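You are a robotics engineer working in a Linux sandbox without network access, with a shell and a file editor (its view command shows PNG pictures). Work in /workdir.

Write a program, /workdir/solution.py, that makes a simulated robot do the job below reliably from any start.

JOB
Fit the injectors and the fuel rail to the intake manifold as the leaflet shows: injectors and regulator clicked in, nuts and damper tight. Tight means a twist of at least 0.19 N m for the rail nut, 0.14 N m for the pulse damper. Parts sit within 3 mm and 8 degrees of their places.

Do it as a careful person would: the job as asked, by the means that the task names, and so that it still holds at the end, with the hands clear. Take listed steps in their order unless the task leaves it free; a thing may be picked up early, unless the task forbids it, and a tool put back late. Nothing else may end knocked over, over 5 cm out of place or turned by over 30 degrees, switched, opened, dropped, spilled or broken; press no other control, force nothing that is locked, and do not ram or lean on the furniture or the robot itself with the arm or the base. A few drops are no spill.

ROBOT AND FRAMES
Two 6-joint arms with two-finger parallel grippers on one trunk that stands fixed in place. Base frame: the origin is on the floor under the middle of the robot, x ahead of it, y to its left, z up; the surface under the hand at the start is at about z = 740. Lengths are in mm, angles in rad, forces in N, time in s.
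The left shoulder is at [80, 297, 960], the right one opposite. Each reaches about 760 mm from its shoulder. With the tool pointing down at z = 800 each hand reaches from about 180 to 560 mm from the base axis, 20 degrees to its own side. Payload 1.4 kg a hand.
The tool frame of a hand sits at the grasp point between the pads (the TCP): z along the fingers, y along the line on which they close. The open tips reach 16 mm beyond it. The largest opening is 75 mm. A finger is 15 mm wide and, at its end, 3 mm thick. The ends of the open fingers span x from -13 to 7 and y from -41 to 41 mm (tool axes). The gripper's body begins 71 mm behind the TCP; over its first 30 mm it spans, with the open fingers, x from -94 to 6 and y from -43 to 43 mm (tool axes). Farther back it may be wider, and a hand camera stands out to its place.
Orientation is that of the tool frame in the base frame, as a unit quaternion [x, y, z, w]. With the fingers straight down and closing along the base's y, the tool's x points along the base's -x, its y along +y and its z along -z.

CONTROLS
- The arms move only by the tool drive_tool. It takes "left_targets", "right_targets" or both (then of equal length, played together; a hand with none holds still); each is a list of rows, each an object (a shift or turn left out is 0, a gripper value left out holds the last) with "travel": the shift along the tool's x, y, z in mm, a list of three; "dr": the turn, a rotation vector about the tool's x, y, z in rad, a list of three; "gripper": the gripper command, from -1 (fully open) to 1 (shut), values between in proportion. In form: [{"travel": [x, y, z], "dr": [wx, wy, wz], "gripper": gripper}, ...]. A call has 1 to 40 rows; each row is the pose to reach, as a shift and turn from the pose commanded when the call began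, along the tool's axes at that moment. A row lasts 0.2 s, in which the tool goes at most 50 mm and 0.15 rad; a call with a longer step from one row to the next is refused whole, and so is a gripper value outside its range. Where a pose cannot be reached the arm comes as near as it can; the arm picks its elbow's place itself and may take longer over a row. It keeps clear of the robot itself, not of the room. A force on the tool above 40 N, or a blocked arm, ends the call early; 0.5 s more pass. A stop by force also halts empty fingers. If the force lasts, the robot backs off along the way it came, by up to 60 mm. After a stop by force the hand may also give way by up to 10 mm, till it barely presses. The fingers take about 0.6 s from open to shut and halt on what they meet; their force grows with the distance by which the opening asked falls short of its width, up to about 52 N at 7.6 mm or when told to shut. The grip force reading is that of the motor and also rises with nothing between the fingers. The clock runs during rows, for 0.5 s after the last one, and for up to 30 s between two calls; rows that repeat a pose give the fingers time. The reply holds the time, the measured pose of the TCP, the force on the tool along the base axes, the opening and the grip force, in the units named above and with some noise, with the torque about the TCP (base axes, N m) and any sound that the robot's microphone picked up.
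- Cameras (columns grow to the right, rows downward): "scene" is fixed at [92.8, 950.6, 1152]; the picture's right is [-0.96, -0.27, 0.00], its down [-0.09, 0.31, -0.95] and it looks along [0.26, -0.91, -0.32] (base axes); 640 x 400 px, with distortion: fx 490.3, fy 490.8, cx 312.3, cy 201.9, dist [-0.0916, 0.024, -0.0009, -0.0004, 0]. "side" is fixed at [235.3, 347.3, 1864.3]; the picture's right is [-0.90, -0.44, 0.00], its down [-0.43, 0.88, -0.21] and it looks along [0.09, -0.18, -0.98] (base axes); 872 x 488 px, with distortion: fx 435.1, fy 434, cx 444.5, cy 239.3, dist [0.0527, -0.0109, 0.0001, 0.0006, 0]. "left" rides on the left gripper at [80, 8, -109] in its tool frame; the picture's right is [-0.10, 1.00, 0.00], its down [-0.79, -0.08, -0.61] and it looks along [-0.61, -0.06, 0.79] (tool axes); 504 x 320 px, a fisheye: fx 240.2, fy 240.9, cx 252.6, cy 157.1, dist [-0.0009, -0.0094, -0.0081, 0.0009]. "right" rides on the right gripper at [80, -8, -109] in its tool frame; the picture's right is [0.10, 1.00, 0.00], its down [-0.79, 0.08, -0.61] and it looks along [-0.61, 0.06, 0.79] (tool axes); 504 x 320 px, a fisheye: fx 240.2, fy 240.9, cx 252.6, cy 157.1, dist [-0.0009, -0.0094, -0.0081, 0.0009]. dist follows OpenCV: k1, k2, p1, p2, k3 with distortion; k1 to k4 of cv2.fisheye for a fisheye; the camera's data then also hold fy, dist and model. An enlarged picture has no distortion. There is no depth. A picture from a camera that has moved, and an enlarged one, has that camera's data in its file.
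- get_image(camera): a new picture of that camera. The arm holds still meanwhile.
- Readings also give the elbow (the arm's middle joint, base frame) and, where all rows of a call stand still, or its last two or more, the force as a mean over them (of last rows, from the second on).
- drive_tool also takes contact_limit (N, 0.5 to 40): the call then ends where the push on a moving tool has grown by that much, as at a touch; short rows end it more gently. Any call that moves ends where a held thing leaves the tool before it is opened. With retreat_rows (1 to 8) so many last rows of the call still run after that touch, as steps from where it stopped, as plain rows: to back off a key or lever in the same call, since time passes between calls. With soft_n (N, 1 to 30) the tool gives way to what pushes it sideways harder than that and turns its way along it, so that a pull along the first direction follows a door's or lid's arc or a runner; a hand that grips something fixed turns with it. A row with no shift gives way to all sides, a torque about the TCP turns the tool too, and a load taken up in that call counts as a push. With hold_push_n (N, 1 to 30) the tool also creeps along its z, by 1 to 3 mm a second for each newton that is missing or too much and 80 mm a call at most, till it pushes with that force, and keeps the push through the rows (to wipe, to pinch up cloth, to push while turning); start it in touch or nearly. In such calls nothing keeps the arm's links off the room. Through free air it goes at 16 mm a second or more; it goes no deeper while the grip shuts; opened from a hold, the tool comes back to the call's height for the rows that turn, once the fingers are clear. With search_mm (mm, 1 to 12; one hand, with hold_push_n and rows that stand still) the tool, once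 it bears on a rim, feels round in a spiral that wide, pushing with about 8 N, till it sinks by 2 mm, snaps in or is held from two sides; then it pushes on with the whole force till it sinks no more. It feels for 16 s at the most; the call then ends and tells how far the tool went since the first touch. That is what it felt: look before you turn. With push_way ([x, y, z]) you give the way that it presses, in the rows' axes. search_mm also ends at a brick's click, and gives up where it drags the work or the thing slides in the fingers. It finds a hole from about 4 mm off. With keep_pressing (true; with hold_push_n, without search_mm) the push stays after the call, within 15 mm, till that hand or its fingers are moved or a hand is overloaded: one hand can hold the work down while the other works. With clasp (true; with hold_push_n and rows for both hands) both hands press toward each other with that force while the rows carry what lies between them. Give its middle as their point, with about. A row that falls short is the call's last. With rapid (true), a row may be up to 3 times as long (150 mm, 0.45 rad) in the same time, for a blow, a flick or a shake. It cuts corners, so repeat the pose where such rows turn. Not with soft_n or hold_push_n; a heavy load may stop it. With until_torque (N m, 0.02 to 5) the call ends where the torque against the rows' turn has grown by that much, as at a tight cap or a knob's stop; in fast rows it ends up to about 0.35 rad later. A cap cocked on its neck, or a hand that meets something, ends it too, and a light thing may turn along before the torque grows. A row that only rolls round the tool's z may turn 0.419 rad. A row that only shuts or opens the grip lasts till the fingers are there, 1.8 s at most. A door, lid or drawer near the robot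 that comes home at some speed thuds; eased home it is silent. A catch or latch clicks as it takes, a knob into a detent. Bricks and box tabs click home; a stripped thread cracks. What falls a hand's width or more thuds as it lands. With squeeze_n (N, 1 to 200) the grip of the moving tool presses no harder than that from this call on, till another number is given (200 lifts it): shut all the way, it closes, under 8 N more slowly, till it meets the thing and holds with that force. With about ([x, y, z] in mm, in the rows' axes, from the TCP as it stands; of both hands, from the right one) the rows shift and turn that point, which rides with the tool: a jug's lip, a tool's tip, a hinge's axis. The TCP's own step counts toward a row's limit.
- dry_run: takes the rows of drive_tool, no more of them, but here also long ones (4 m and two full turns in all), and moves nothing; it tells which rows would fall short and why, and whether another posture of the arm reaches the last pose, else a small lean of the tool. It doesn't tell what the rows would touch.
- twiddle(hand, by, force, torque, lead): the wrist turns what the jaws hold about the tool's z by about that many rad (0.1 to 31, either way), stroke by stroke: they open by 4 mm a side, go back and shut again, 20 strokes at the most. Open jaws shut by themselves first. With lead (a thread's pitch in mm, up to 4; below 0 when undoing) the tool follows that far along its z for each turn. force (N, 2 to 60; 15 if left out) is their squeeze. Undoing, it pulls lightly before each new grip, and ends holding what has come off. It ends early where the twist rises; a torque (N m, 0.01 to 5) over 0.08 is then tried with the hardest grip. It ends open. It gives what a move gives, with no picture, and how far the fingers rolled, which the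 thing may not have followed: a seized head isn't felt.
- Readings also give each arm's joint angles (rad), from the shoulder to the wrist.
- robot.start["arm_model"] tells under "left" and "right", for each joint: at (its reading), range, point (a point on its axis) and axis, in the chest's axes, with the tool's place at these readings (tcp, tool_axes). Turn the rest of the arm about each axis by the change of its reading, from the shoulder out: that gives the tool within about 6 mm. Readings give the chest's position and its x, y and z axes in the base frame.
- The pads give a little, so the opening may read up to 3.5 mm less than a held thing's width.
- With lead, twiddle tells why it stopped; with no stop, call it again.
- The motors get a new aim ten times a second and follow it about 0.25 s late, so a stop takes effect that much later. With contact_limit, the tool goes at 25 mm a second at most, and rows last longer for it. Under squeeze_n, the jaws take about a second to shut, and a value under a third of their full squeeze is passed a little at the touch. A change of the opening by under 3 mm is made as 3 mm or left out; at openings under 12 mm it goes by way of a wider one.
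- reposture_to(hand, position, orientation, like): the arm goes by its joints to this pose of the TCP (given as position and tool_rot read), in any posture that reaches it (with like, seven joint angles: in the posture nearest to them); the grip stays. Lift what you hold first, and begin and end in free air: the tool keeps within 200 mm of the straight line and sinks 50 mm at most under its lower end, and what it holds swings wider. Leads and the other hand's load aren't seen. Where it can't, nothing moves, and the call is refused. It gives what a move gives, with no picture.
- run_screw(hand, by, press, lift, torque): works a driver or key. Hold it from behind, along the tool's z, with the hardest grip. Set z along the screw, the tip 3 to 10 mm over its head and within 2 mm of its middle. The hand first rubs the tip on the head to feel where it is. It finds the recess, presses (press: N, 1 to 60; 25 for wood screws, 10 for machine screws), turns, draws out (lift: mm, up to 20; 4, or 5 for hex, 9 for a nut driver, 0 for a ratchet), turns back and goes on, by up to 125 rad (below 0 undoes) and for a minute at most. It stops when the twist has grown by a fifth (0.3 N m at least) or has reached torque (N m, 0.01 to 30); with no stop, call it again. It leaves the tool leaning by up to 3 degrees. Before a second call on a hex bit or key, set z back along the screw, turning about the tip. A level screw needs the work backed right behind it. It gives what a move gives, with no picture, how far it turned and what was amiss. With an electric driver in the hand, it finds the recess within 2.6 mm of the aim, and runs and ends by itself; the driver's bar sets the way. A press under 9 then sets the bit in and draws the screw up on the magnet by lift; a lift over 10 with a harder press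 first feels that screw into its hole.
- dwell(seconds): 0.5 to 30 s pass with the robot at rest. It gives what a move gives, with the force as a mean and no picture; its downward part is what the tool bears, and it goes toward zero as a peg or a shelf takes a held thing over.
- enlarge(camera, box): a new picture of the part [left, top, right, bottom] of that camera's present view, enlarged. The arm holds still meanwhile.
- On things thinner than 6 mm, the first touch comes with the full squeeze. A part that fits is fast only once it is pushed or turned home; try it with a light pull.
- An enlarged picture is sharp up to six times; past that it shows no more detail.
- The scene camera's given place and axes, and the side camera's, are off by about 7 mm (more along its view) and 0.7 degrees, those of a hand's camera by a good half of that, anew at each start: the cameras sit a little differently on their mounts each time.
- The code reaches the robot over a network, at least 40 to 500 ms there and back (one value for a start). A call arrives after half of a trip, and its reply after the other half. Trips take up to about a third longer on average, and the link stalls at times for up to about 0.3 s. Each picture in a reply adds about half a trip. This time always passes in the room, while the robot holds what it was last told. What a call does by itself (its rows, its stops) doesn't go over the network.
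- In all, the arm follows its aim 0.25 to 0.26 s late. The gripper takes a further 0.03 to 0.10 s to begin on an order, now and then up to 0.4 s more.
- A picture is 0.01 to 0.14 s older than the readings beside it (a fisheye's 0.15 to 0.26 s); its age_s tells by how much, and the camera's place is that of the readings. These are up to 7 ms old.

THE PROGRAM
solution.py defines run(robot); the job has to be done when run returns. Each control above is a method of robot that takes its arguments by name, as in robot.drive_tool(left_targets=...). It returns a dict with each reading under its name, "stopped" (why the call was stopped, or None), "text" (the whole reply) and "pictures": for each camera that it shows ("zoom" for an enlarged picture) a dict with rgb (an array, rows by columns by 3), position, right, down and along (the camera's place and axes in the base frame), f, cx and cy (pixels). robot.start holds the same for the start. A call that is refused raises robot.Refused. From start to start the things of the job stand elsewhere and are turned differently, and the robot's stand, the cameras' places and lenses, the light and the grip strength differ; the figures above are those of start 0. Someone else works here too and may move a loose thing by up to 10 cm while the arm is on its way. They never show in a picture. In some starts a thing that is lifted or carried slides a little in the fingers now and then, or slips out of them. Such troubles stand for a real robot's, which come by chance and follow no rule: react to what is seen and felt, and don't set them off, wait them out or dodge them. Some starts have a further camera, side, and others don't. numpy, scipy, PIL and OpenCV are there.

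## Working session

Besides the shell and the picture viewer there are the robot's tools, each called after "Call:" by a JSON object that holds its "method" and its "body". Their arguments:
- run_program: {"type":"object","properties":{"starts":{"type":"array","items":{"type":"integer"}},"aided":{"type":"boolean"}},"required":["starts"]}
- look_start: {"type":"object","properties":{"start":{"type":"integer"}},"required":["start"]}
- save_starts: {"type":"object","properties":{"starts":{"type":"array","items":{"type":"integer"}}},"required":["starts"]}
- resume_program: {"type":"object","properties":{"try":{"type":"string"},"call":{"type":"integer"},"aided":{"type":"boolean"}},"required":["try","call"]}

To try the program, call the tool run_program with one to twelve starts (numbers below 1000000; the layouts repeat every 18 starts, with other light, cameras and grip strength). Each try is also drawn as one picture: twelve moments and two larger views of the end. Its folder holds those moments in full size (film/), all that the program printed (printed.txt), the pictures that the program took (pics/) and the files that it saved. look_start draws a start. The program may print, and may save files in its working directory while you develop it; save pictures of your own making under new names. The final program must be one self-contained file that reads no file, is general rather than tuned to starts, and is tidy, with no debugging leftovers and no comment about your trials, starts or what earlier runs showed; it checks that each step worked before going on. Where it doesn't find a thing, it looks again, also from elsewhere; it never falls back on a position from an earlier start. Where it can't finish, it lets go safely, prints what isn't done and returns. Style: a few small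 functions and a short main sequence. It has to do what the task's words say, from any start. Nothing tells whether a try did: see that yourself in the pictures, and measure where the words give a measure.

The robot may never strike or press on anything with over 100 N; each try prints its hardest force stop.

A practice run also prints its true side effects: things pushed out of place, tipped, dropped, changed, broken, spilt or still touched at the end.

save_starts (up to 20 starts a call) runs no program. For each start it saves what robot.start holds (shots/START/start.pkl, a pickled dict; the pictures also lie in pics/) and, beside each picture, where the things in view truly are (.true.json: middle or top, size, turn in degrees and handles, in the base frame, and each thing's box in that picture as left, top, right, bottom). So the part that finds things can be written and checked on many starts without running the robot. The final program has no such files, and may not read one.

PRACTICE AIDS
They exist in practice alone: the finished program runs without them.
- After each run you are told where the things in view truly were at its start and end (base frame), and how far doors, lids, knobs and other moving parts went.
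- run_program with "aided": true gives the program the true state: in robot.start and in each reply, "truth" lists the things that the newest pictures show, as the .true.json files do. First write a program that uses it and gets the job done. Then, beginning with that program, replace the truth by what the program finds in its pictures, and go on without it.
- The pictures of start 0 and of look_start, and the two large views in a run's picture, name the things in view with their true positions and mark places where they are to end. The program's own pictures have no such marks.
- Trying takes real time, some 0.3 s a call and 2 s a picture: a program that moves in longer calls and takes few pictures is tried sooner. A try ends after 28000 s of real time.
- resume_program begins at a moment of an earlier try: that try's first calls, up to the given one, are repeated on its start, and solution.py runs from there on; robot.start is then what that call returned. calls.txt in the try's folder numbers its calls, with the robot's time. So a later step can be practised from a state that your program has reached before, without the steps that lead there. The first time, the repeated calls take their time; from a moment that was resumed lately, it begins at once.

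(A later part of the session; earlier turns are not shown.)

```bash
cd /workdir && cat src/i_plan.py src/j_handle.py
```

```text
# ---------------------------------------------------------------- choosing grips

BACK, SLACK, LIFT = 40.0, 14.0, 30.0
PASSING, SHIFTING, NEVER = 4.0, 100.0, np.inf
WAYS = spun(16)[:, :3, 0]


@functools.lru_cache(maxsize=None)
def hand_shape(width):
    """The hand with its fingers anywhere between gripping a width and standing open round it."""
    return Shape(*fingers(width), *fingers(width + SLACK / 2)[:4], *fingers(width + SLACK), *HAND_BODY)


@functools.lru_cache(maxsize=None)
def grasps(kind, shallow=False):
    """The tool's poses, in a thing's frame, in which the fingers can grip it, and the widths that they grip.

    Shallow grasps come in finer steps, and their fingertips reach only just past the thing's spine.
    """
    tilts = np.arange(-20, 21, 2 - shallow) * 0.15 if kind.sides > 1 or shallow else np.arange(-1, 10) * 0.15
    sides, tools, widths = spun(48 if shallow and kind.sides > 4 else kind.sides), [], []
    for (height, width), side, tilt in itertools.product(kind.stations, sides, tilts):
        out = shallow * np.sign(tilt) * (5.5 * abs(np.sin(tilt)) + 6 * abs(np.cos(tilt)) - 3.5)
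        tool = kind.spine @ side @ pose([-out, 0, height], DOWN @ turn(-Y * tilt)) @ pose(-PINCH)
        if hand_shape(width).distance(apply(inverse(tool), kind.skin), 1).min() > -0.4:
            tools.append(tool)
            widths.append(width)
    return np.array(tools), np.array(widths, float)


def strain(arm, *stages):
    """What it costs the arm to take the tool through some poses, or through many alternatives."""
    ease = np.min([arm.leeway(arm.angles(tools)) for tools in stages], 0)
    return np.where(ease > 0.05, 0.12 / np.maximum(ease, 0.05), NEVER) + arm.shyness(stages[0])


def effort(arm, thing, tools, widths, lift):
    """What it costs to grip or let go of a resting thing, for each of many poses of the tool."""
    stages = [tools, tools @ pose(-Z * BACK), shifted(tools, Z * lift)]
    cost, widths = strain(arm, *stages), np.broadcast_to(widths, tools.shape[:-2])
    solids, room = obstacles(arm, thing, False), np.full(cost.shape, 25.0)
    for width in np.unique(widths):
        for stage, gap in zip([tools] + stages, np.round([width, width + SLACK, width + SLACK, width])):
            live = (cost < NEVER) & (widths == width) & (room > -1)
            if live.any():
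                room[live] = np.minimum(room[live], room_for(arm, arm.angles(stage[live]), gap, solids))
    lean = np.arccos(np.clip(-tools[..., 2, 2], -1, 1))
    return np.where(room > -1, cost + 5 / (np.maximum(room, -1) + 2) + lean ** 2, NEVER)


@functools.lru_cache(maxsize=None)
def meeting_poses():
    """Poses in the air between the arms, in which a thing's middle may change hands."""
    chance = np.random.default_rng(0)
    return pose(chance.uniform([300, -70, 930], [480, 70, 1080], (1200, 3)), Rotation.random(1200, chance).as_matrix())


def meeting_strain(arm, tools):
    """The strain of an arm that meets the other one; it keeps high and to its own side."""
    rear = apply(tools, [[-43, 0, -195], [90, 0, -120]])
    fine = (rear[..., 2].min(-1) > TABLE + 200) & (rear[..., 0, 1] * arm.sign > 40)
    cost = np.full(fine.shape, NEVER)
    cost[fine] = strain(arm, tools[fine], tools[fine] @ pose(-Z * BACK))
    return cost


def handovers(arm, kind, grasp, width):
    """For each grasp of the other arm, the cost of taking over a thing that is held so, and the thing's pose."""
    tools, widths = grasps(kind)
    places = meeting_poses() @ pose(-kind.shape.middle)
    giving = meeting_strain(arm, places @ grasp)
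    best = np.argsort(giving)[:150]
    costs = giving[best, None] + meeting_strain(arm.other, places[best, None] @ tools)
    cost = costs.min(0) + PASSING
    for taken in np.unique(widths):
        live = (cost < NEVER) & (widths == taken)
        for gap in (taken, taken + SLACK):
            hand, needs = hand_points(gap)
            if live.any():
                room = clearance(apply(tools[live], hand), needs, [(hand_shape(width), grasp)], floor=-np.inf)
                cost[live] += np.where(room > 2, 4 / np.maximum(room, 2), NEVER)
            live &= cost < NEVER
    return cost, places[best[costs.argmin(0)]]


def free_spots(bench, thing):
    """Places before the manifold, or on it, where a small thing can stand for the other arm to take."""
    points = apply(bench.manifold.at, grid(range(-150, 1, 15), range(-176, 177, 22), [400]))
    ring = (thing.shape.high[0] + 3) * spun(8)[:, :3, 0]
    levels = ground(bench.things, points[:, None] + ring).reshape(len(points), -1)
    points[:, 2] = levels.max(1)
    others = [(other.shape, other.at) for other in bench.things if other is not thing]
    room = clearance(points[:, None] + grid([0], [0], [30, 60]), 0.0, others, 30)
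    cost = np.abs(points[:, 1]) / 50 + points[:, 0] / 100 - room / 4
    return pose([points[i] for i in np.argsort(cost) if np.ptp(levels[i]) < 1 and room[i] > 20][:6])


class Plan:
    """The cheapest ways to bring a thing to one of some seats: at once, or by way of the other hand.

    A thing that is to be screwed on needs a grip that can turn it by a sweep.
    """

    def __init__(self, bench, thing, seats, lift, sweep=0.0):
        self.bench, self.thing, self.kind, self.lift, self.sweep = bench, thing, thing.kind, lift, sweep
        self.seats = (seats[:, None] @ (spun(24) if len(self.kind.twins) == 6 else self.kind.twins)).reshape(-1, 4, 4)
        self.tools, self.widths = grasps(self.kind)
        self.finish = {arm: self.finishing(arm, self.tools, self.widths).min(0) for arm in bench.arms}
        self.value = dict(self.finish)
        for arm in bench.arms:
            for i in np.argsort(self.finish[arm])[:3]:
                if self.kind.sides > 1 and self.finish[arm][i] < NEVER:
                    further = self.finish[arm][i] + handovers(arm, self.kind, self.tools[i], self.widths[i])[0]
                    self.value[arm.other] = np.minimum(self.value[arm.other], further)

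    def finishing(self, arm, tools, widths):
        """For each seat and grasp, the cost of fitting the thing. A soft wrist pushes best from straight over it."""
        costs = [effort(arm, self.thing, (self.seats @ upright(0 * Z, -a))[:, None] @ tools, widths, self.lift)
                 for a in np.unique([0, self.sweep])]
        wrists = apply(self.seats[:, None] @ tools, [-TCP - 35 * Z])[..., 0, :] - self.seats[:, None, :3, 3]
        return np.max(costs, 0) + (np.arccos(unit(wrists)[..., 2]) / 0.36) ** 3

    def stands(self):
        """Poses in which the thing can be set down, and the cost of going on from there."""
        stands = (free_spots(self.bench, self.thing)[:, None] @ self.kind.twins)
        tools = stands[:, :, None] @ self.tools
        return stands, np.min([effort(arm, self.thing, tools, self.widths, LIFT) + self.finish[arm]
                               for arm in self.bench.arms], (0, 2, 3))

    def passing(self, arm, grasp, width):
        """The cheapest way to a new grip: its cost, the thing's pose, and the other arm's grasp if it takes over."""
        if self.kind.sides > 1:
            cost, places = handovers(arm, self.kind, grasp, width)
            i = (cost + self.value[arm.other]).argmin()
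            return cost[i] + self.value[arm.other][i], places[i], i
        stands, onward = self.stands
        cost = effort(arm, self.thing, stands @ grasp, width, LIFT) + onward[:, None] + PASSING
        return cost.min(), stands.reshape(-1, 4, 4)[cost.argmin()], None

    def pick(self, thing, shallow=False):
        """The cheapest way to take up a thing, if only to shift it: its cost, the arm, the grasp and its width."""
        (tools, widths), options, best = grasps(self.kind, shallow), [], (NEVER, None, None, None)
        for arm in self.bench.arms:
            cost = effort(arm, thing, thing.at @ self.kind.twins[:, None] @ tools, widths, LIFT) + 10 * shallow
            options += [(cost[twin, i], SHIFTING if shallow else min(self.finish[arm][i], SHIFTING), arm, twin, i)
                        for i, twin in enumerate(cost.argmin(0)) if cost[twin, i] < NEVER]
        least = PASSING + min(value.min() for value in self.value.values())
        options.sort(key=lambda option: option[0] + min(option[1], least))
        for count, (cost, onward, arm, twin, i) in enumerate(options):
            if least < min(onward, best[0] - cost) and count < (12 if best[0] < SHIFTING else 40):
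                onward = min(onward, self.passing(arm, tools[i], widths[i])[0])
            if cost + onward < best[0]:
                best = cost + onward, arm, self.kind.twins[twin] @ tools[i], widths[i]
        return best if options or shallow else self.pick(thing, True)


def contacts(thing):
    """Where a fingertip may start to shift a thing, which ways, and if it drags it by a flat top or pushes from behind."""
    points, middle = apply(thing.at, thing.kind.skin), thing.middle
    for i, share in itertools.product(range(len(WAYS)), (0.3, 0.6)):
        start = middle + WAYS[i] * (((points - middle) @ WAYS[i]).min() - 9)
        yield np.r_[start[:2], points[:, 2].min() + share * np.ptp(points[:, 2])], [i], False
    tops = apply(thing.at, thing.shape.skin(2))
    around = apply(inverse(thing.at), tops[:, None] + 4 * WAYS)
    flat = np.abs(thing.shape.distance(around.reshape(-1, 3))).reshape(len(tops), -1).max(1) < 0.55
    for _, top in apart([(-norm(top - middle), pose(top)) for top in tops[flat & (tops[:, 2] > middle[2])]], 5)[:4]:
        yield top[:3, 3] + Z * 5, range(len(WAYS)), True


def fingertip_poses(arm, point):
    """Poses in which the end of the shut fingers is over a point, and reaches down to it."""
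    yaw, tilt, roll = grid(np.arange(-0.9, 1, 0.18), np.arange(0, 1.3, 0.05), np.arange(-2, 2.1, 0.2)).T
    rots = turns(Z, yaw + np.arctan2(*(point - arm.shoulder[:3, 3])[1::-1])) @ DOWN @ turns(-Y, tilt) @ turns(Z, roll)
    corners = apply(pose(rot=rots), grid([-5, 7], [-2.9, 2.9], [15.5]))
    lower = corners[..., 2] < corners[..., 2].min(1, keepdims=True) + 3
    return pose(point - (corners * lower[..., None]).sum(1) / lower.sum(1, keepdims=True), rots)


def tightness(arm, tools, cost, but):
    """What it costs to have the shut hand in those of many poses whose cost so far is finite."""
    room = np.full(len(tools), -np.inf)
    if (live := cost < NEVER).any():
        room[live] = room_for(arm, arm.angles(tools[live]), 0, obstacles(arm, but, False))
    return np.where(room > -2.5, 30 / (np.maximum(room, -2.5) + 3.5), NEVER) + strain(arm, tools)


def outlook(arm, thing, shift):
    """The cost of gripping a thing after a shift; high where that only makes it freer or nearer, none where it is blocked."""
    (tools, widths), skin, solids = grasps(thing.kind), apply(thing.at, thing.kind.skin), obstacles(arm, thing, False)
    if clearance(skin[None] + shift, 0.0, solids, floor=-np.inf) < -2.5 or not lies_within(arm.things, skin + shift, INNER_TABLE).all():
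        return None
    before, after = clearance(thing.middle + 25 * Z + np.array([[0 * Z], [shift]]), 0.0, solids, 60, -np.inf)
    gain = shift @ unit(arm.shoulder[:3, 3] - thing.middle) + after - before
    gripping = effort(arm, thing, shifted(thing.at, shift) @ thing.kind.twins[:, None] @ tools, widths, LIFT).min()
    return min(gripping, 80 - gain / 3 if gain > 15 else NEVER)


def best_shove(bench, thing):
    """The cheapest shove to where a thing can be gripped: its cost, the arm, the tool's pose, the shift, and if it drags."""
    arm, best = bench.nearest_arms(thing.middle)[0], (NEVER, None, None, None, None)
    after = functools.cache(lambda way, length: outlook(arm, thing, WAYS[way] * length))
    for start, ways, drags in contacts(thing):
        hands = fingertip_poses(arm, start)
        first = strain(arm, hands)
        for height in (0, LIFT):
            first = np.maximum(first, tightness(arm, shifted(hands, Z * height), first, None))
        hands, first = hands[np.argsort(first)[:100]], np.sort(first)[:100]
        for way in ways:
            cost = first
            for length in range(0, 111, 12):
                cost = np.maximum(cost, tightness(arm, shifted(hands, WAYS[way] * length), cost, thing))
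                if cost.min() >= best[0] or length and after(way, length) is None:
                    break
                total = cost + np.abs(hands[:, :3, 0] @ (5 * Z if drags else WAYS[way])) + 5 * drags
                if length > 20 and total.min() + length / 50 + after(way, length) < best[0]:
                    best = total.min() + length / 50 + after(way, length), arm, hands[total.argmin()], WAYS[way] * length, drags
    return best


# ---------------------------------------------------------------- taking and carrying

def pictures_of(arm, thing):
    arm.rest()
    if thing.kind is RAIL:
        return [arm.picture(), arm.picture(thing.middle, 150)]
    return [arm.picture(thing.middle, 2 * thing.shape.reach + 35)]


def look(arm, thing, doubt):
    """Measures a thing that the hand is about to grip, and which is in doubt by so many mm."""
    views, before, middle = pictures_of(arm, thing), thing.at, thing.middle
    slack = 0.05 if thing.arm or thing.kind in LEANING else 0.012
    quality, at = refine(views, thing, [doubt] * 3 + [slack, slack, 0.06], [2 * doubt, doubt, 1.2])
    for size, shift in itertools.product((1.5, 4), grid([-1, 1], [-1, 1], [0])):
        if quality < SEEN + 0.05 or size < 2 and quality < SEEN + 0.1:
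            thing.put(shifted(before, shift * size * doubt))
            quality, at = max((quality, at), refine(views, thing, [doubt] * 3 + [0.08] * 3, [3 * doubt, doubt, 1.2]),
                              key=lambda found: found[0])
    seen = quality > SEEN - 0.1 + 0.007 * np.clip(norm(apply(at, thing.shape.middle) - middle) - 5, 0, 20)
    thing.put(at if seen else before)
    if not seen:
        raise Lost(thing)


def grip(arm, thing, grasp, width):
    """Shuts the fingers on a thing, looking at it on the way in."""
    arm.jaws(width + SLACK)
    move(arm, thing.at @ grasp @ pose(-Z * BACK))
    for doubt, back in ((4, 14), (1.5, 0)):
        look(arm, thing, doubt)
        if room_for(arm, arm.angles(thing.at @ grasp)[None], arm.gap, obstacles(arm, thing, False)) < -7:
            raise Trouble(f"there is no room to grip the {thing.kind.name} so")
        arm.slide(thing.at @ grasp @ pose(-Z * back), 0.5, 0.8)
    arm.jaws(0, thing.kind.squeeze)
    if arm.gap > width + 3:
        arm.jaws(width + SLACK)
        arm.slide(arm.at @ pose(-Z * 3))
        arm.jaws(0, thing.kind.squeeze)
    if not -5 < arm.gap - width < 3:
        raise Trouble(f"the {thing.kind.name} does not change hands") if thing.arm else Lost(thing, "is not in the grip")


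def take(arm, thing, grasp, width):
    thing.arm, thing.hold, arm.load, arm.width = arm, inverse(grasp), thing, width


def ease_off(arm):
    arm.push(1)
    arm.drive([arm.angles(shifted(arm.at, Z * 1.5))] * 2)


def let_go(arm, width, rest=None):
    """Opens the fingers and draws the hand back. What it held stays where it is, or comes to a known rest."""
    if arm.load and arm.load.arm is arm:
        arm.load.rest, arm.load.arm = arm.load.at if rest is None else rest, None
    arm.load = None
    arm.jaws(width + SLACK)
    arm.slide(arm.at @ pose(-Z * BACK), 0.6)


def check_hold(arm):
    """Measures how the thing sits in the fingers. From this one side, its distance is hard to tell."""
    thing, views = arm.load, pictures_of(arm, arm.load)
    (axes, spread), before = play_of(thing), thing.hold
    found = [refine(views, thing, np.multiply(spread, [0.3, 0.3, 0.3, 1, 1, 1]), [5, 2.5, 1], thing.at @ axes)]
    if found[0][0] < SEEN and arm.gap > 3:
        for slip in np.random.default_rng(0).normal(0, spread, (14, 6)) * [2, 0, 2, 0, 4, 1]:
            thing.hold = before @ nudged(axes, slip) @ inverse(axes)
            quality, at = refine(views, thing, spread, [8, 4, 2, 1], thing.at @ axes)
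            found.append((quality - 0.05, at))
    quality, at = max(found, key=lambda pair: pair[0])
    thing.hold = inverse(arm.at) @ at
    if arm.gap < 3 or quality < 0.25:
        thing.hold = before
        raise Lost(thing)
    return quality


def lift(arm):
    arm.slide(shifted(arm.at, Z * (LIFT + arm.load.sunk)), 0.4)
    arm.load.sunk = 0.0


def pick_up(arm, thing, grasp, width):
    park(arm.other)
    grip(arm, thing, grasp, width)
    take(arm, thing, grasp, width)
    lift(arm)
    check_hold(arm)


def hand_over(arm, place, grasp, width):
    thing = arm.load
    move(arm, place @ inverse(thing.hold))
    check_hold(arm)
    grip(arm.other, thing, grasp, width)
    take(arm.other, thing, grasp, width)
    let_go(arm, arm.width)
    park(arm)
    check_hold(arm.other)


def feet(kind, at):
    """The lowest points on a thing's upright axes."""
    points = PORTS if kind is RAIL else np.zeros((1, 3))
    return apply(at, points + Z * kind.shape.high[2] * (at[2, 2] < 0))


def marks_on(thing, at):
    """The points of a thing that are to be looked at closely, and how wide."""
    return apply(at, STUDS + Z * 20 if thing.kind is RAIL else [thing.shape.middle]), min(2 * thing.shape.reach + 50, 190)


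def watch(arm, point, thing, tried):
    """Takes the other hand's camera to a side of a thing that has not been tried. Returns the arms that see the thing."""
    if not go_and_see(arm.other, point, 260, 0.55, [(arm.at @ arm.mount)[:3, 3], *tried[-2:]], thing):
        return [arm]
    tried.append((arm.other.at @ arm.other.mount)[:3, 3])
    return [arm, arm.other]


def check_seal(thing, views):
    """Makes sure that the seal under an injector is still in its port."""
    for seal in thing.arm.things if thing.kind is INJECTOR and len(views) > 1 else ():
        if seal.kind is SEAL and seal.fitted and norm(seal.middle - thing.at[:3, 3]) < 35:
            quality = refine(views, seal, [1, 1, 1, 0.1, 0.1, 0.01], [3, 1.5, 1], play=0.5)[0]
            if quality < 0.4 and tint(views, seal, seal.at) < 0.55:
                seal.fitted = False
                raise Lost(seal, "has left its port")


def sight_load(eyes, marks, size, tried):
    """Measures the first arm's load and the manifold together. Returns the arms that have seen them."""
    arm, thing = eyes[0], eyes[0].load
    for _ in range(3):
        views = [view for one in eyes for view in pictures(one, marks, size)]
        if measure(views, thing) < 0.38:
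            check_hold(arm)
            eyes = watch(arm, marks.mean(0), thing, tried)
        elif thing.kind.sides > 4 and abs(twist := twist_of(views, thing)) > 0.05:
            thing.hold = thing.hold @ upright(0 * Z, twist)
        else:
            check_seal(thing, [view for view in views if view.model != "fisheye"])
            return eyes
    raise Lost(thing)


def line_up(arm, seat, entry, within, host, aside=0 * Z, tried=None):
    """Brings the held thing to just over where it enters its seat on a host. Returns the seat as it has been measured."""
    thing, kind, spot, tried = arm.load, arm.load.kind, apply(inverse(host.at), seat[:3, 3]), [] if tried is None else tried
    (marks, size), height = marks_on(thing, shifted(seat, Z * entry)), 18 if kind is RAIL else 10
    park(arm.other)
    move(arm, shifted(seat, Z * (entry + height + 16)) @ inverse(thing.hold))
    arm.slide(shifted(seat, Z * (entry + height)) @ inverse(thing.hold), 0.5)
    eyes = watch(arm, np.mean([*feet(kind, seat) + Z * entry, *marks], 0), thing, tried)
    for count in range(12):
        expected = feet(kind, thing.at)
        eyes = sight_load(eyes, marks, size, tried)
        seat = pose(apply(host.at, spot), seat[:3, :3])
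        off = feet(kind, thing.at) - feet(kind, seat) - aside
        true = norm(difference(seat, thing.at)[3:]) < 0.05 + 0.005 * count and np.ptp(off[:, 2]) < 3
        if height < 8 and norm(off[:, :2], axis=1).max() < within + 0.1 * count and true:
            park(arm.other)
            return seat
        height = np.clip(1.5 + norm(feet(kind, thing.at) - expected, axis=1).max(), 2.5, height)
        arm.slide(shifted(seat, Z * (entry + height) + aside) @ inverse(thing.hold), 0.5, 0.5)
    raise Trouble(f"the {kind.name} does not come to rest over its place")


def set_down(arm, place):
    line_up(arm, place, 0, 2, arm.things[0])
    arm.push(4, 2)
    ease_off(arm)
    let_go(arm, arm.width)


def shove(bench, thing):
    """Shifts a thing that cannot be gripped where it lies, with the shut fingers."""
    cost, arm, tool, shift, drags = best_shove(bench, thing)
    if cost == NEVER or thing.at[2, 2] > 0.9 and ground(bench.things, thing.middle) > TABLE + 10:
        raise Lost(thing, "is out of reach")
    planned = thing.middle
    park(arm.other)
    arm.jaws(0)
    move(arm, shifted(tool, Z * LIFT))
    look(arm, thing, 4)
    arm.slide(shifted(tool, thing.middle - planned), 0.5, 1)
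    arm.mishaps.append(tool)
    if drags:
        arm.push(7, 2)
        arm.drive(arm.line(shifted(arm.at, shift)), hold_push_n=7, push_way=(-arm.at[2, :3]).tolist())
    else:
        arm.slide(shifted(arm.at, shift), 0.2)
    thing.rest = shifted(thing.rest, shift)
    arm.slide(shifted(arm.at, Z * (LIFT + 20)), 0.5)
    raise Lost(thing, "has been shifted")


def fetch(bench, things, seats, entry, sweep=0.0):
    """Gets one of the things, first those that lie by the seats, into a hand that can fit it. Returns that arm and seat."""
    plan = Plan(bench, things[0], seats, entry + 20, sweep)
    for _ in range(7):
        arm = next((thing.arm for thing in things if thing.arm), None)
        if arm is None:
            (cost, arm, grasp, width), thing = min(
                ((plan.pick(thing), thing) for thing in things),
                key=lambda way: way[0][0] + 3 * min(norm(seats[:, :3, 3] - way[1].middle, axis=1).min(), 100))
            plan.thing, things = thing, [thing]
            if cost == NEVER:
                shove(bench, thing)
            pick_up(arm, thing, grasp, width)
        grasp = inverse(arm.load.hold)
        costs = plan.finishing(arm, grasp[None], arm.width)[:, 0]
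        onward, place, taking = plan.passing(arm, grasp, arm.width) if costs.min() > PASSING else (NEVER, None, None)
        if costs.min() < onward:
            return arm, plan.seats[costs.argmin()]
        if onward == NEVER:
            break
        if taking is None:
            set_down(arm, place)
        else:
            hand_over(arm, place, plan.tools[taking], plan.widths[taking])
    raise Lost(next((thing for thing in things if thing.arm), things[0]), "cannot be brought to its place as it lies")
```

```bash
cd /workdir && cat src/k_screw.py src/l_job.py src/m_main.py; cat dev/trace.py dev/tail_common.py
```

```text
# ---------------------------------------------------------------- screwing

LEAD, SIXTH = 1.25 / (2 * np.pi), np.pi / 3
ON_THREAD = [0.3, 0.3, 0.5, 0.02, 0.02, 0.1]


def best_strokes(arm, thing):
    """How well the arm can turn a thing on its thread, in which grasp, and the yaws at which a stroke begins and ends."""
    tools, yaws = grasps(thing.kind)[0], -np.arange(36) * SIXTH / 4
    leans = np.arccos(-tools[:, 2, 2])
    tools = shifted(tools, np.outer(6 * np.sin(leans) + 5.5 * np.cos(leans) - 5.5, Z))
    q = arm.angles(pose(thing.at[:3, 3] - 6 * Z, turns(Z, yaws))[:, None] @ tools)
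    ease, best = arm.leeway(q), (-np.inf,)
    ease[ease > 0.07] *= room_for(arm, q[ease > 0.07], arm.gap, obstacles(arm, thing, False)) > -4
    for steps in (12, 8, 4):
        runs = np.lib.stride_tricks.sliding_window_view(ease, steps + 1, axis=0).min(-1)
        merit = np.where(runs > 0.07, np.minimum(runs, 0.25) - leans ** 2 + 0.05 * steps, -np.inf)
        first, grasp = np.unravel_index(merit.argmax(), merit.shape)
        best = max(best, (merit.max(), tools[grasp], yaws[first], yaws[first + steps]), key=lambda way: way[0])
    return best


def swing(arm, thing, grasp, by, pace, sink=0.0, **options):
    """Turns the hand clockwise round a thing's upright axis; tells whether it was stopped."""
    yaw, shares = yaw_of(arm.at @ inverse(grasp)), np.linspace(0, 1, int(abs(by) / pace) + 2)[1:]
    places = pose(thing.at[:3, 3] - np.outer(shares, Z * sink), turns(Z, yaw - by * shares))
    return arm.drive(arm.angles(places @ grasp), **options)


def tighten(arm, thing, torque, room):
    """Turns on in small steps, by some room at most, till the twist is a torque. Returns the greatest twist."""
    gap, twists = arm.gap, [0]
    while len(twists) < room / 0.03 and max(twists) < torque and arm.gap < gap + 1:
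        arm.drive(arm.angles(turned(arm.at, -Z * 0.03, thing.at[:3, 3])[None].repeat(3, 0)))
        twists.append(arm.moment[2])
    return max(twists)


def screw_down(bench, thing, torque):
    """Screws a thing that has caught its thread down, stroke by stroke, till it is tight. Returns the arm."""
    (merit, *stroke), arm = max(((best_strokes(arm, thing), arm) for arm in bench.arms), key=lambda way: way[0][0])
    if merit == -np.inf:
        raise Trouble(f"there is no room to turn the {thing.kind.name}")
    (grasp, first, last), width = stroke, thing.kind.stations[0][1]
    seat, idle, unseen_turn = thing.seat, [0.05], np.inf
    park(arm.other)
    for count in range(60):
        start = first - (first - yaw_of(thing.at) + 0.1) % SIXTH + 0.1 if thing.kind is NUT else first
        arm.jaws(width + SLACK)
        if count:
            swing(arm, thing, grasp, -2 - wrap(start - yaw_of(arm.at @ inverse(grasp)) - 2), 0.25, rapid=True)
        else:
            move(arm, upright(thing.at[:3, 3], start) @ grasp @ pose(-Z * 20))
        if unseen_turn > 12:
            height = thing.at[2, 3]
            unseen_turn = 0 if measure(pictures(arm, [thing.middle], 70), thing, ON_THREAD) > 0.38 else 10
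            thing.rest = upright([*seat[:2, 3], height], start)
        arm.slide(upright(thing.at[:3, 3], start) @ grasp, 0.5)
        arm.jaws(0)
        pace = 0.09 if thing.at[2, 3] - seat[2, 3] < 1.2 else 0.14
        stopped = swing(arm, thing, grasp, start - last, pace, 0.8, until_torque=0.6 * torque)
        left = wrap(yaw_of(arm.at @ inverse(grasp)) - last - 2) + 2
        needed = np.median(idle) + torque + 0.05
        tight = stopped and tighten(arm, thing, needed + 0.09, min(left + 0.1, 0.7)) > needed
        gone, unseen_turn = start - last - left, unseen_turn + start - last - left
        thing.rest = upright([*seat[:2, 3], max(thing.at[2, 3] - LEAD * gone, seat[2, 3])], yaw_of(arm.at @ inverse(grasp)))
        if tight:
            let_go(arm, width)
            thing.seat = upright(seat[:3, 3], yaw_of(thing.at))
            return arm
        idle += [] if stopped else [arm.moment[2]]
    raise Trouble(f"the {thing.kind.name} does not come tight")


# ---------------------------------------------------------------- the job

class Step:
    """A step of the leaflet: a kind of part and its seats on the manifold or the rail.

    The part enters its seat at a height over it, must be within some mm there and goes in to a depth, under a push.
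    Then it may have to be pressed till it clicks, or be screwed down a length of thread to a torque.
    """

    def __init__(self, kind, host, seats, entry, within, depth=2.5, push=0.0, clicks=False, thread=0.0, torque=0.0):
        self.kind, self.host, self.seats, self.entry, self.within, self.depth = kind, host, seats, entry, within, depth
        self.push, self.clicks, self.thread, self.torque = push, clicks, thread, torque
        self.lead = 0.8 * within * (kind is not RAIL)

    def open_seats(self, bench):
        host = bench.all(self.host)[0].at
        seats = pose(apply(host, self.seats[:, :3, 3]), self.seats[:, :3, :3])
        taken = [thing.at[:2, 3] for thing in bench.all(self.kind) if thing.fitted]
        return seats[[all(norm(seat[:2, 3] - place) > 10 for place in taken) for seat in seats]]


STEPS = [Step(SEAL, MANIFOLD, pose(PORTS + Z * PORT_FLOOR), 4.5, 0.6, push=4),
         Step(INJECTOR, MANIFOLD, pose(PORTS + Z * 36), 19.5, 1.0, push=6, clicks=True),
         Step(SPACER, MANIFOLD, pose(STUDS + Z * BOSS_TOP), 51, 0.8, push=4),
         Step(RAIL, MANIFOLD, pose([Z * RAIL_SEAT]), 17.5, 0.8, 10.5),
         Step(NUT, MANIFOLD, pose(STUDS + Z * 137.8), 10.2, 0.6, 8.4, thread=7.4, torque=0.19),
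         Step(REGULATOR, RAIL, upright([SOCKET + Z * 36.2], -np.pi / 2), 8.8, 0.7, push=9, clicks=True),
         Step(DAMPER, RAIL, pose([NIPPLE + Z * 37.8]), 9.2, 0.6, 7.4, thread=4.2, torque=0.14)]


def enter(arm, step, seat, host):
    """Lowers the held part into its seat, or starts it on its thread. Returns the seat as it has been measured.

    A soft wrist gives way under a push and lets the part slide from under it, so the part starts on the wrist's side.
    """
    thing, tried = arm.load, []
    wrist = apply(seat @ inverse(thing.hold), -TCP - 35 * Z) - seat[:3, 3]
    inward = wrist * [1, 1, 0] / max(norm(wrist[:2]), 0.4 * wrist[2])
    for along, across in ((1, 0), (2, 0), (1, 1), (1, -1), (0, 0)):
        aside = step.lead * (along * inward + across * np.cross(Z, unit(inward)))
        seat = line_up(arm, seat, step.entry, step.within, host, aside, tried)
        if lower(arm, step, seat) and (not step.thread or start_thread(arm)):
            return seat
        arm.push(1)
        arm.jaws(0, thing.kind.squeeze)
        arm.slide(shifted(arm.at, Z * (step.entry + 10 - rise(thing, seat))), 0.4)
    raise Trouble(f"the {step.kind.name} does not go into its seat")


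def lower(arm, step, seat):
    """Pushes the held part down, and harder only once it is in; tells whether it has gone all the way.

    The rail goes on in a soft grip, as a firm one would lever the injectors out of their clicks.
    """
    thing, force = arm.load, 3 if step.kind is RAIL else 4
    if step.kind is RAIL:
        arm.jaws(0, 5)
    arm.push(force, (rise(thing, seat) - step.depth + 3) / force + 1)
    for _ in range(3 if step.push else 0):
        before = rise(thing, seat)
        if before > step.depth and slide_of(thing, seat) > 2.5:
            break
        arm.press(feet(thing.kind, thing.at).mean(0), step.push)
        arm.push(3, max(rise(thing, seat), 3) / 3)
        if not step.depth < rise(thing, seat) < before - 1.5:
            break
    return rise(thing, seat) < step.depth and slide_of(thing, seat) < 9


def start_thread(arm):
    """Turns the held part by a sixth under a light push; tells whether it then holds against a light pull."""
    thing = arm.load
    swing(arm, thing, inverse(upright(thing.at[:3, 3], yaw_of(thing.at))) @ arm.at, SIXTH, 0.1,
          hold_push_n=4, push_way=(-arm.at[2, :3]).tolist())
    height = thing.at[2, 3]
    arm.push(-3, 3)
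    return thing.at[2, 3] - height < 9


def click_in(arm):
    for force in (23, 30, 33):
        if not arm.clicked():
            arm.press(arm.load.at[:3, 3], force)
    if not arm.clicked():
        raise Trouble(f"the {arm.load.kind.name} does not click in")


def rise(thing, seat):
    return (feet(thing.kind, thing.at) - feet(thing.kind, seat))[:, 2].mean()


def slide_of(thing, seat):
    return norm((feet(thing.kind, thing.at) - feet(thing.kind, seat)).mean(0)[:2])


def is_seated(arm, thing):
    """Looks with both hands' cameras whether a part that the arm has let go sits in its seat."""
    thing.rest, tried = thing.seat, []
    marks, size = marks_on(thing, thing.seat)
    for attempt in range(3):
        slack = (0.1 + 0.1 * attempt) * min(1, 30 / thing.shape.reach)
        eyes = watch(arm.other if attempt == 1 else arm, marks.mean(0), thing, tried)
        views = [view for one in eyes for view in pictures(one, marks, size)]
        if measure(views, thing, [2, 2, 3, slack, slack, slack / 2], 0.6) > 0.38:
            off = feet(thing.kind, thing.at) - feet(thing.kind, thing.seat)
            return (np.abs(off) < [4, 4, 2.6]).all() and angle(thing.at[:3, 2], thing.seat[:3, 2]) < 0.1
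    raise Lost(thing)


def press_flat(arm, thing, over):
    """From a pose over it, presses with both fingertips on a ring that sits askew, a little toward its high side."""
    park(arm.other)
    move(arm, over)
    up = thing.at[:3, 2] * np.sign(thing.at[2, 2])
    point = thing.middle + up * thing.shape.middle[2] - 3 * unit(up * [1, 1, 0])
    tips = apply(arm.at, [[-5, 0, 15.5], [7, 0, 15.5]])
    lowest = tips[0] + (tips[1] - tips[0]) * np.clip(0.5 + (tips[0, 2] - tips[1, 2]) / 3, 0, 1)
    arm.jaws(13)
    arm.slide(shifted(arm.at, point + 4 * Z - lowest), 0.5, 0.8)
    arm.push(3, 2)
    arm.press(point, 9)
    arm.push(1)
    arm.slide(arm.at @ pose(-Z * BACK), 0.6)
    arm.jaws(40)


def insert(bench, step):
    """Fetches a part, puts it into its seat or onto its thread, and lets go. Returns the arm and the part."""
    loose = [thing for thing in bench.all(step.kind) if not thing.fitted]
    seats = shifted(step.open_seats(bench), Z * step.thread)
    arm, seat = fetch(bench, loose, seats, step.entry - step.thread, SIXTH * bool(step.thread))
    thing = arm.load
    note_pops(bench)
    thing.seat = enter(arm, step, shifted(seat, -Z * step.thread), bench.all(step.host)[0])
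    thing.sunk, thing.caught = step.entry, bool(step.thread)
    if step.clicks:
        click_in(arm)
    ease_off(arm)
    let_go(arm, arm.width, upright(thing.seat[:3, 3] + Z * step.thread, yaw_of(thing.at)) if step.thread else None)
    return arm, thing


def fit_part(bench, step):
    """Fits one part and checks that it sits."""
    begun = [(None, thing) for thing in bench.all(step.kind) if thing.caught and not thing.fitted]
    arm, thing = begun[0] if begun else insert(bench, step)
    if step.thread:
        arm = screw_down(bench, thing, step.torque)
    over = arm.at
    for _ in range(3):
        thing.fitted = is_seated(arm, thing) or step.clicks
        if thing.fitted or step.kind is not SEAL or slide_of(thing, thing.seat) > 5:
            break
        press_flat(arm, thing, over)
    if not thing.fitted:
        raise Trouble(f"the {step.kind.name} does not sit in its place")
    if step.kind is INJECTOR:
        thing.rest = upright(thing.seat[:3, 3], yaw_of(thing.at))


def note_pops(bench):
    """A pop tells that the part nearest to the hand has come out of its click: it has to be fitted again."""
    covered = any(rail.fitted for rail in bench.all(RAIL))
    for arm in bench.arms:
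        clicked = [thing for thing in bench.all(REGULATOR if covered else INJECTOR) if thing.sunk]
        for (sound, place), (following, _) in itertools.pairwise(arm.sounds + [(None, None)]):
            if sound == "pop" and following != "snap" and clicked:
                nearest = min(clicked, key=lambda thing: norm(thing.middle - place))
                nearest.fitted &= bool(norm(nearest.middle - place) > 120)
        arm.sounds.clear()


def laying_poses(bench, arm):
    """The tool's poses that have its load just over a free part of the table, and how far that is from lying at rest."""
    thing, (yaw, tilt) = arm.load, grid(np.arange(12) * np.pi / 6, np.arange(-0.6, 1, 0.15)).T
    hands = pose(rot=turns(Z, yaw) @ DOWN @ turns(-Y, tilt))
    skin, rises = apply(hands @ thing.hold, thing.kind.skin), (hands[:, None] @ thing.hold @ thing.kind.twins)[..., 2, 2]
    hands[:, :3, 3] = Z * 12 - np.c_[skin.mean(1)[:, :2], skin[..., 2].min(1)]
    leans = np.abs(np.arcsin(np.clip(rises, -1, 1)) - np.arcsin(thing.kind.rests[0][2, 2])).min(1)
    places = apply(bench.manifold.at, grid(range(-160, 100, 35), range(-420, 421, 35), [0]))
    places = places[clearance(places[:, None] + 12 * Z, 0.0, obstacles(arm, other=False), floor=-np.inf) > 20]
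    return (pose(places)[:, None] @ hands).reshape(-1, 4, 4), np.tile(leans, len(places))


def put_away(bench, arm):
    """Lays what the hand holds on a free part of the table."""
    thing, (tools, leans) = arm.load, laying_poses(bench, arm)
    cost = effort(arm, thing, tools, round(arm.gap), LIFT) + np.abs(tools[:, 1, 3]) / 400 + 8 * leans
    skin = apply(tools[cost < NEVER] @ thing.hold, thing.kind.skin)
    room = clearance(skin, 0.0, obstacles(arm, other=False), 70, -np.inf)
    cost[cost < NEVER] += np.where(room > 3, 60 / np.maximum(room, 3), NEVER)
    if cost.min() == NEVER:
        raise Trouble(f"there is no room to lay the {thing.kind.name} down")
    park(arm.other)
    move(arm, tools[cost.argmin()])
    arm.push(3, 6)
    ease_off(arm)
    let_go(arm, arm.gap)


def recover(bench, trouble):
    """Frees the hands after a trouble. A thing that is lost is forgotten, but for where it was seen last."""
    lost = trouble.thing if isinstance(trouble, Lost) else None
    for arm in sorted(bench.arms, key=lambda arm: bool(arm.load)):
        arm.rest()
        if arm.load and arm.gap < 3:
            lost, arm.load.rest, arm.load.arm, arm.load = arm.load, arm.load.at, None, None
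        if norm(arm.at[:3, 3] - home(arm)[:3, 3]) > 30:
            arm.mishaps.append(arm.at)
            with contextlib.suppress(Trouble):
                lift(arm) if arm.load and arm.load.arm is arm else let_go(arm, arm.gap - SLACK * (not arm.shut))
    if lost and lost.arm:
        put_away(bench, lost.arm)
    if lost in bench.things and not lost.fitted and not lost.caught:
        bench.things.remove(lost)
        bench.lost.append(lost)
        bench.last_seen[lost.kind] = lost.middle


def steps_left(bench):
    note_pops(bench)
    return [step for step in STEPS if sum(thing.fitted for thing in bench.all(step.kind)) < len(step.seats)]


def fit_next(bench):
    """Fits the next part, once the hands are free for it and all such parts are known."""
    for step in steps_left(bench)[:1]:
        for arm in bench.arms:
            if arm.load and arm.load.kind is not step.kind:
                put_away(bench, arm)
        if step.kind in bench.last_seen or all(thing.fitted for thing in bench.all(step.kind)):
            look_for(bench, step.kind, bench.last_seen.pop(step.kind, None))
        fit_part(bench, step)


def persist(bench, action):
    """Does an action, and tries it again after a trouble till there have been too many of them."""
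    troubles = []
    while sum(trouble.weight for trouble in troubles) < 10:
        try:
            if troubles:
                recover(bench, troubles[-1])
            return action(bench)
        except Trouble as trouble:
            print(f"Trouble: {trouble}.")
            troubles.append(trouble)
    raise troubles[-1]


def work(bench):
    for _ in range(30):
        persist(bench, fit_next)


def clear_hands(bench):
    for arm in bench.arms:
        with contextlib.suppress(Trouble, arm.robot.Refused):
            if arm.load:
                put_away(bench, arm)
            park(arm)


def run(robot):
    bench = Bench(robot)
    try:
        persist(bench, get_bearings)
        persist(bench, survey)
        work(bench)
    except (Trouble, robot.Refused) as trouble:
        print(f"Stopped: {trouble}.")
    clear_hands(bench)
    left = ", ".join(step.kind.name for step in steps_left(bench))
    print(f"Not done: {left}." if left else "All parts are fitted.")
B=[None];VW=[None]
def st(arm,tag=''):
    b=B[0];t=arm.load
    log('   ',tag,arm.side[0],'F',arm.force,'gap',arm.gap,('load '+rel(b,t.at)) if t else apply(inverse(b.manifold.at),apply(arm.at,PINCH)).round(1))
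def tru(name):
    log('    truth',name,[(t['centre'],t['yaw'],t['tilt']) for t in (B[0].arms[0].robot.truth or []) if t['name']==name])
def _ref(r,views,thing,*a,**k): VW[0]=(r[0],views)
traced('refine',_ref)
PRE=[None]
def _look(r,arm,thing,doubt):
    log('  look',arm.side,thing.kind.name,f'{VW[0][0]:.2f}','moved',(thing.middle-PRE[0]).round(1),rel(B[0],thing.at));snap(VW[0][1][-1],'look',[thing])
traced('look',_look,lambda arm,thing,d:PRE.__setitem__(0,thing.middle))
def _hold(r,arm):
    d=difference(PRE[0],arm.load.hold)*DEG;log('  hold',arm.side,f'{r or 0:.2f}',d.round(1),'gap',arm.gap);[snap(v,f'hold{i}') for i,v in enumerate(VW[0][1])]
traced('check_hold',_hold,lambda arm:PRE.__setitem__(0,arm.load.hold))
def _m0(views,thing=None,*a,**k): PRE[0]=({v.arm:v.arm.at for v in views},thing and thing.hold,time.time());dump(views,thing)
def _m1(r,views,thing=None,*a,**k):
    log('  measure',f'{r:.2f} {time.time()-PRE[0][2]:.1f}s',*[f'{a.side[0]}{(a.at[:3,3]-t[:3,3]).round(1)}' for a,t in PRE[0][0].items()],*([f'hold{(difference(PRE[0][1],thing.hold)*DEG).round(1)}'] if thing and thing.arm else []),rel(B[0],thing.at) if thing else '')
    [snap(v,f'm{i}') for i,v in enumerate(views) if v.model!='fisheye' or r<.5]
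def dump(views,thing):
    os.makedirs('kv',exist_ok=True);save(B[0],'m','kv')
    pickle.dump((thing and B[0].things.index(thing),[dict(side=v.arm.side,rgb=cv2.imencode('.jpg',v.rgb,[cv2.IMWRITE_JPEG_QUALITY,97,cv2.IMWRITE_JPEG_SAMPLING_FACTOR,cv2.IMWRITE_JPEG_SAMPLING_FACTOR_444])[1],d={k:x for k,x in v.__dict__.items() if k not in('rgb','smooth','arm','hand')}) for v in views]),open(f'kv/{Counted.n:04d}_v.pkl','wb'))
traced('measure',_m1,_m0)
def _gr(arm,thing,g,w):
    g=inverse(thing.kind.spine)@g;log('grip',arm.side,thing.kind.name,f'h{apply(g,PINCH)[2]:.0f} t{np.arccos(-g[2,2]):.2f}',rel(B[0],thing.at))
traced('grip',lambda r,arm,*a:st(arm,'gripped'),_gr)
def still(arm,n=3,**o):
    r=arm.robot.drive_tool(**{arm.side+'_targets':[{}]*n},**o);arm.note(r);return r
def way(arm): return (-arm.at[2,:3]).tolist()
_run=run
def run(robot):
    if 'BLOBS' in globals(): globals()['BLOB']=base64.b64decode(BLOBS[min(BLOBS,key=lambda t:abs(t-robot.start['time_s']))])
    robot=Counted(robot);bench=B[0]=restore(robot,BLOB) if 'BLOB' in globals() else Bench(robot)
    try: body(bench)
    except Exception: log(traceback.format_exc());print(traceback.format_exc()[-300:])
    save(bench,'end')
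def see(arm,t,size=70):
    measure([v for a in (arm,arm.other) for v in pictures(a,apply(t.at,STUDS+Z*20) if t.kind is RAIL else [t.middle],size)],t)
TN={SEAL:'injector seal',INJECTOR:'fuel injector',SPACER:'rail spacer',RAIL:'fuel rail',NUT:'rail nut',REGULATOR:'pressure regulator',DAMPER:'pulse damper'}
def near(t):
    c=[x for x in (B[0].arms[0].robot.truth or []) if x['name']==TN[t.kind]]
    if not c: return ''
    x=min(c,key=lambda x:norm(x['centre']-t.middle));return f"true {x['centre']} {x['yaw']} {x['tilt']}"
_follow=Arm.follow
def follow_(arm,*a,**k):
    try: _follow(arm,*a,**k)
    finally:
        if norm(arm.force)>13: st(arm,'FORCE')
Arm.follow=follow_
_push=Arm.push
def push_(arm,f,*a,**k):
    r=_push(arm,f,*a,**k)
    if f!=1: st(arm,f'push{f} {k or ""}')
    return r
Arm.push=push_
_press=Arm.press
def press_(arm,p,f):
    r=_press(arm,p,f);st(arm,f'press{f}');return r
Arm.press=press_
traced('swing',lambda r,arm,t,g,by,*a,**k:by>0 and log('    swing',f'{by:.2f}',bool(r),apply(inverse(B[0].manifold.at),apply(arm.at,PINCH)).round(1),'Mz',arm.moment[2],'gap',arm.gap,f'z {t.at[2,3]-740:.1f}',near(t)))
traced('tighten',lambda r,arm,t,tq,room:log('    tighten',r,f'{tq:.2f} {room:.2f}',arm.moment[2],arm.gap,near(t)))
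traced('best_strokes',lambda r,arm,*a:log('  strokes',arm.side,f'{r[0]:.2f}',len(r)>1 and (f't{np.arccos(-r[1][2,2]):.2f}',np.round(r[2:],2))))
traced('is_seated',lambda r,e,t:log('  seated',r,near(t)))
traced('fit_part',lambda r,b,s:(save(b,s.kind.name),log('FITTED',s.kind.name,f'{b.arms[0].robot.t:.0f}s',usage())))
def _insp(r,bench,kind,place):
    log('inspect',kind.name,place.round(),f'{r[0]:.2f}',r[1] is not None and rel(bench,r[1]))
    if r[1] is not None: snap(LAST[0],f'insp_{kind.name}_{r[0]:.2f}',[Thing(kind,r[1])])
LAST=[None]
traced('close_view',lambda r,*a:r and LAST.__setitem__(0,r))
traced('inspect',_insp)
traced('find_large',lambda r,v,k:log('large',k.name,f'{r[0]:.2f}',r[1] is not None and rel(B[0],r[1])))
traced('find_leaflet',lambda r,v,k:log('large leaflet',f'{r[0]:.2f}',r[1] is not None and rel(B[0],r[1])))
def _sv(r,b):
    log('SURVEY',{k.name:len(b.all(k)) for k in [*PARTS,*LARGE] if len(b.all(k))!=PARTS.get(k,1)},b.manifold.at[:3,3],usage());save(b,'survey')
traced('survey',_sv)
def _rc(b,t): log('TROUBLE',t,''.join(f' <{f.name}' for f in traceback.extract_tb(t.__traceback__)[::-1] if f.name!='g'));save(b,'trouble')
traced('recover',lambda r,*a:log('recovered',r),_rc)
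traced('look_for',lambda *a:0,lambda b,k,n=None:log('LOOK_FOR',k.name,n))
traced('put_away',lambda *a:0,lambda b,a:log('PUT_AWAY',a.side))
traced('set_down',lambda *a:0,lambda a,p:log('SET_DOWN',a.side,rel(B[0],p)))
traced('press_flat',lambda *a:0,lambda a,p,o:log('PRESS_FLAT',a.side))
traced('twist_of',lambda r,*a:abs(r)>.05 and log('  TWIST',r))
traced('start_thread',lambda r,a:log('  thread',r,near(a.load)))
traced('line_up',lambda r,arm,*a:save(B[0],'lined'))
traced('best_shove',lambda r,b,t:log('SHOVE',t.middle,r[0],r[3],r[4]))
_shove=shove
def shove(b,t):
    try: _shove(b,t)
    finally: [st(a,'shoved') for a in b.arms if a.gap<5]


# ================================================================ DEV ONLY
import pickle, time, traceback, base64, os
np.set_printoptions(suppress=True, precision=2, linewidth=190)
LOG = open("log.txt", "a")
T0 = time.time()
DEG = np.array([1, 1, 1, 57.3, 57.3, 57.3])
cv2.setNumThreads(1)
try:
    import ctypes,re as _re
        _l=ctypes.CDLL(_p)
        for _n in ('openblas_set_num_threads','scipy_openblas_set_num_threads64_','scipy_openblas_set_num_threads','openblas_set_num_threads64_'):
            if hasattr(_l,_n): getattr(_l,_n)(1)
except Exception: pass
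import resource
def usage(): return f'cpu {time.process_time():.0f}s mem {resource.getrusage(resource.RUSAGE_SELF).ru_maxrss//1024}M'
class Counted:
    n = 0
    def __init__(self, robot): self.robot, self.start, self.Refused, self.t, self.truth, self.pics = robot, robot.start, robot.Refused, 0, robot.start.get('truth'), 0
    def __getattr__(self, name):
        def call(**k):
            Counted.n += 1
            r = getattr(self.robot, name)(**k)
            self.t = r.get('time_s', self.t); self.last = r
            if r.get('truth'): self.truth = r['truth']
            txt = r.get('text', '')
            if r.get('stopped') or 'sound' in txt or 'heard' in txt or 'click' in txt or 'thud' in txt or 'crack' in txt:
                log('   !!', name, r.get('stopped'), {a: b for a, b in r.items() if a.startswith('sound')}, [l for l in txt.split('\n') if not l.startswith(('left', 'right', 'chest', 'time'))][:4])
            return r
        return call
def log(*a):
    print(f"[{Counted.n:4d} {time.time()-T0:5.0f}]", *a, file=LOG, flush=True)
def truth(reply, name):
    return [t for t in (reply.get("truth") or []) if t["name"] == name]
KINDS = {k.name: k for k in list(globals().values()) if isinstance(k, Kind)}
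def save(bench, tag, where='st'):
    arms = [{k: v for k, v in a.__dict__.items() if k not in ('robot', 'things', 'other', 'load', 'reply', 'whole')} for a in bench.arms]
    lens = [{k: v for k, v in a.whole.__dict__.items() if k in ('model', 'dist', 'focal', 'centre', 'size')} for a in bench.arms]
    things = [dict({k: v for k, v in t.__dict__.items() if k not in ('shape',)}, kind=t.kind.name, arm=t.arm and t.arm.side) for t in bench.things]
    os.makedirs(where, exist_ok=True)
    pickle.dump((Counted.n, arms, lens, things), open(f'{where}/{Counted.n:04d}_{tag}.pkl', 'wb'))
def restore(robot, blob):
    n, arms, lens, things = pickle.loads(blob); Counted.n = n
    b = Bench.__new__(Bench); b.things, b.lost, b.arms, b.last_seen, b.views = [], [], [], {}, []
    for d, l in zip(arms, lens):
        a = Arm.__new__(Arm); a.__dict__.update(d); a.robot, a.things, a.load = robot, b.things, None; a.mishaps=d.get('mishaps',[]);a.sounds=d.get('sounds',[]);a.shut=d.get('shut',False)
        if len(a.error)>18: a.wander=a.error[18:];a.error=a.error[:18];a.doubt=a.doubt[:18,:18]
        a.whole = View.__new__(View); a.whole.__dict__.update(l); b.arms.append(a)
    b.arms[0].other, b.arms[1].other = b.arms[::-1]
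    for d in things:
        t = Thing(KINDS[d['kind']], d['rest']); t.__dict__.update(d, kind=t.kind, arm=d['arm'] and b.arms[d['arm'] == 'right'])
        if t.arm: t.arm.load = t
        if t.seat is None and t.fitted: t.seat=t.rest
        b.things.append(t)
    b.manifold = b.things[0]
    if robot: [a.note(robot.start) for a in b.arms]
    return b
def draw(view, items, col=(0, 255, 255), step=1.0):
    im = view.rgb[..., ::-1].copy()
    for shape, T, screens in items:
        o = Outline(view, shape, inverse(view.at) @ T, screens, step)
        for x, y in o.origin.round().astype(int): im[y, x] = col
    return im
def snap(view, tag, things=None):
    os.makedirs('ov', exist_ok=True)
    ts = view.arm.things if things is None else things
    im = draw(view, [(t.shape, t.at, screens_for(view, t)) for t in ts] + [(view.hand[0][0], view.at @ view.hand[0][1], [])], step=1.0 if view.model != 'fisheye' else 3)
    cv2.imwrite(f'ov/{Counted.n:04d}_{tag.replace(" ", "_")}.jpg', im, [cv2.IMWRITE_JPEG_QUALITY, 92])
def rel(bench, at):
    d = inverse(bench.manifold.at) @ at
    return f'{d[:3,3].round(1)} z{d[:3,2].round(2)} x{d[:3,0].round(2)}'
def traced(name, after, before=None):
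    f = globals()[name]
    def g(*a, **k):
        if before: before(*a, **k)
        try: r = f(*a, **k)
        except Trouble as e:
            if name in ('look', 'check_hold'): after(None, *a, **k)
            raise
        after(r, *a, **k); return r
    globals()[name] = g
```

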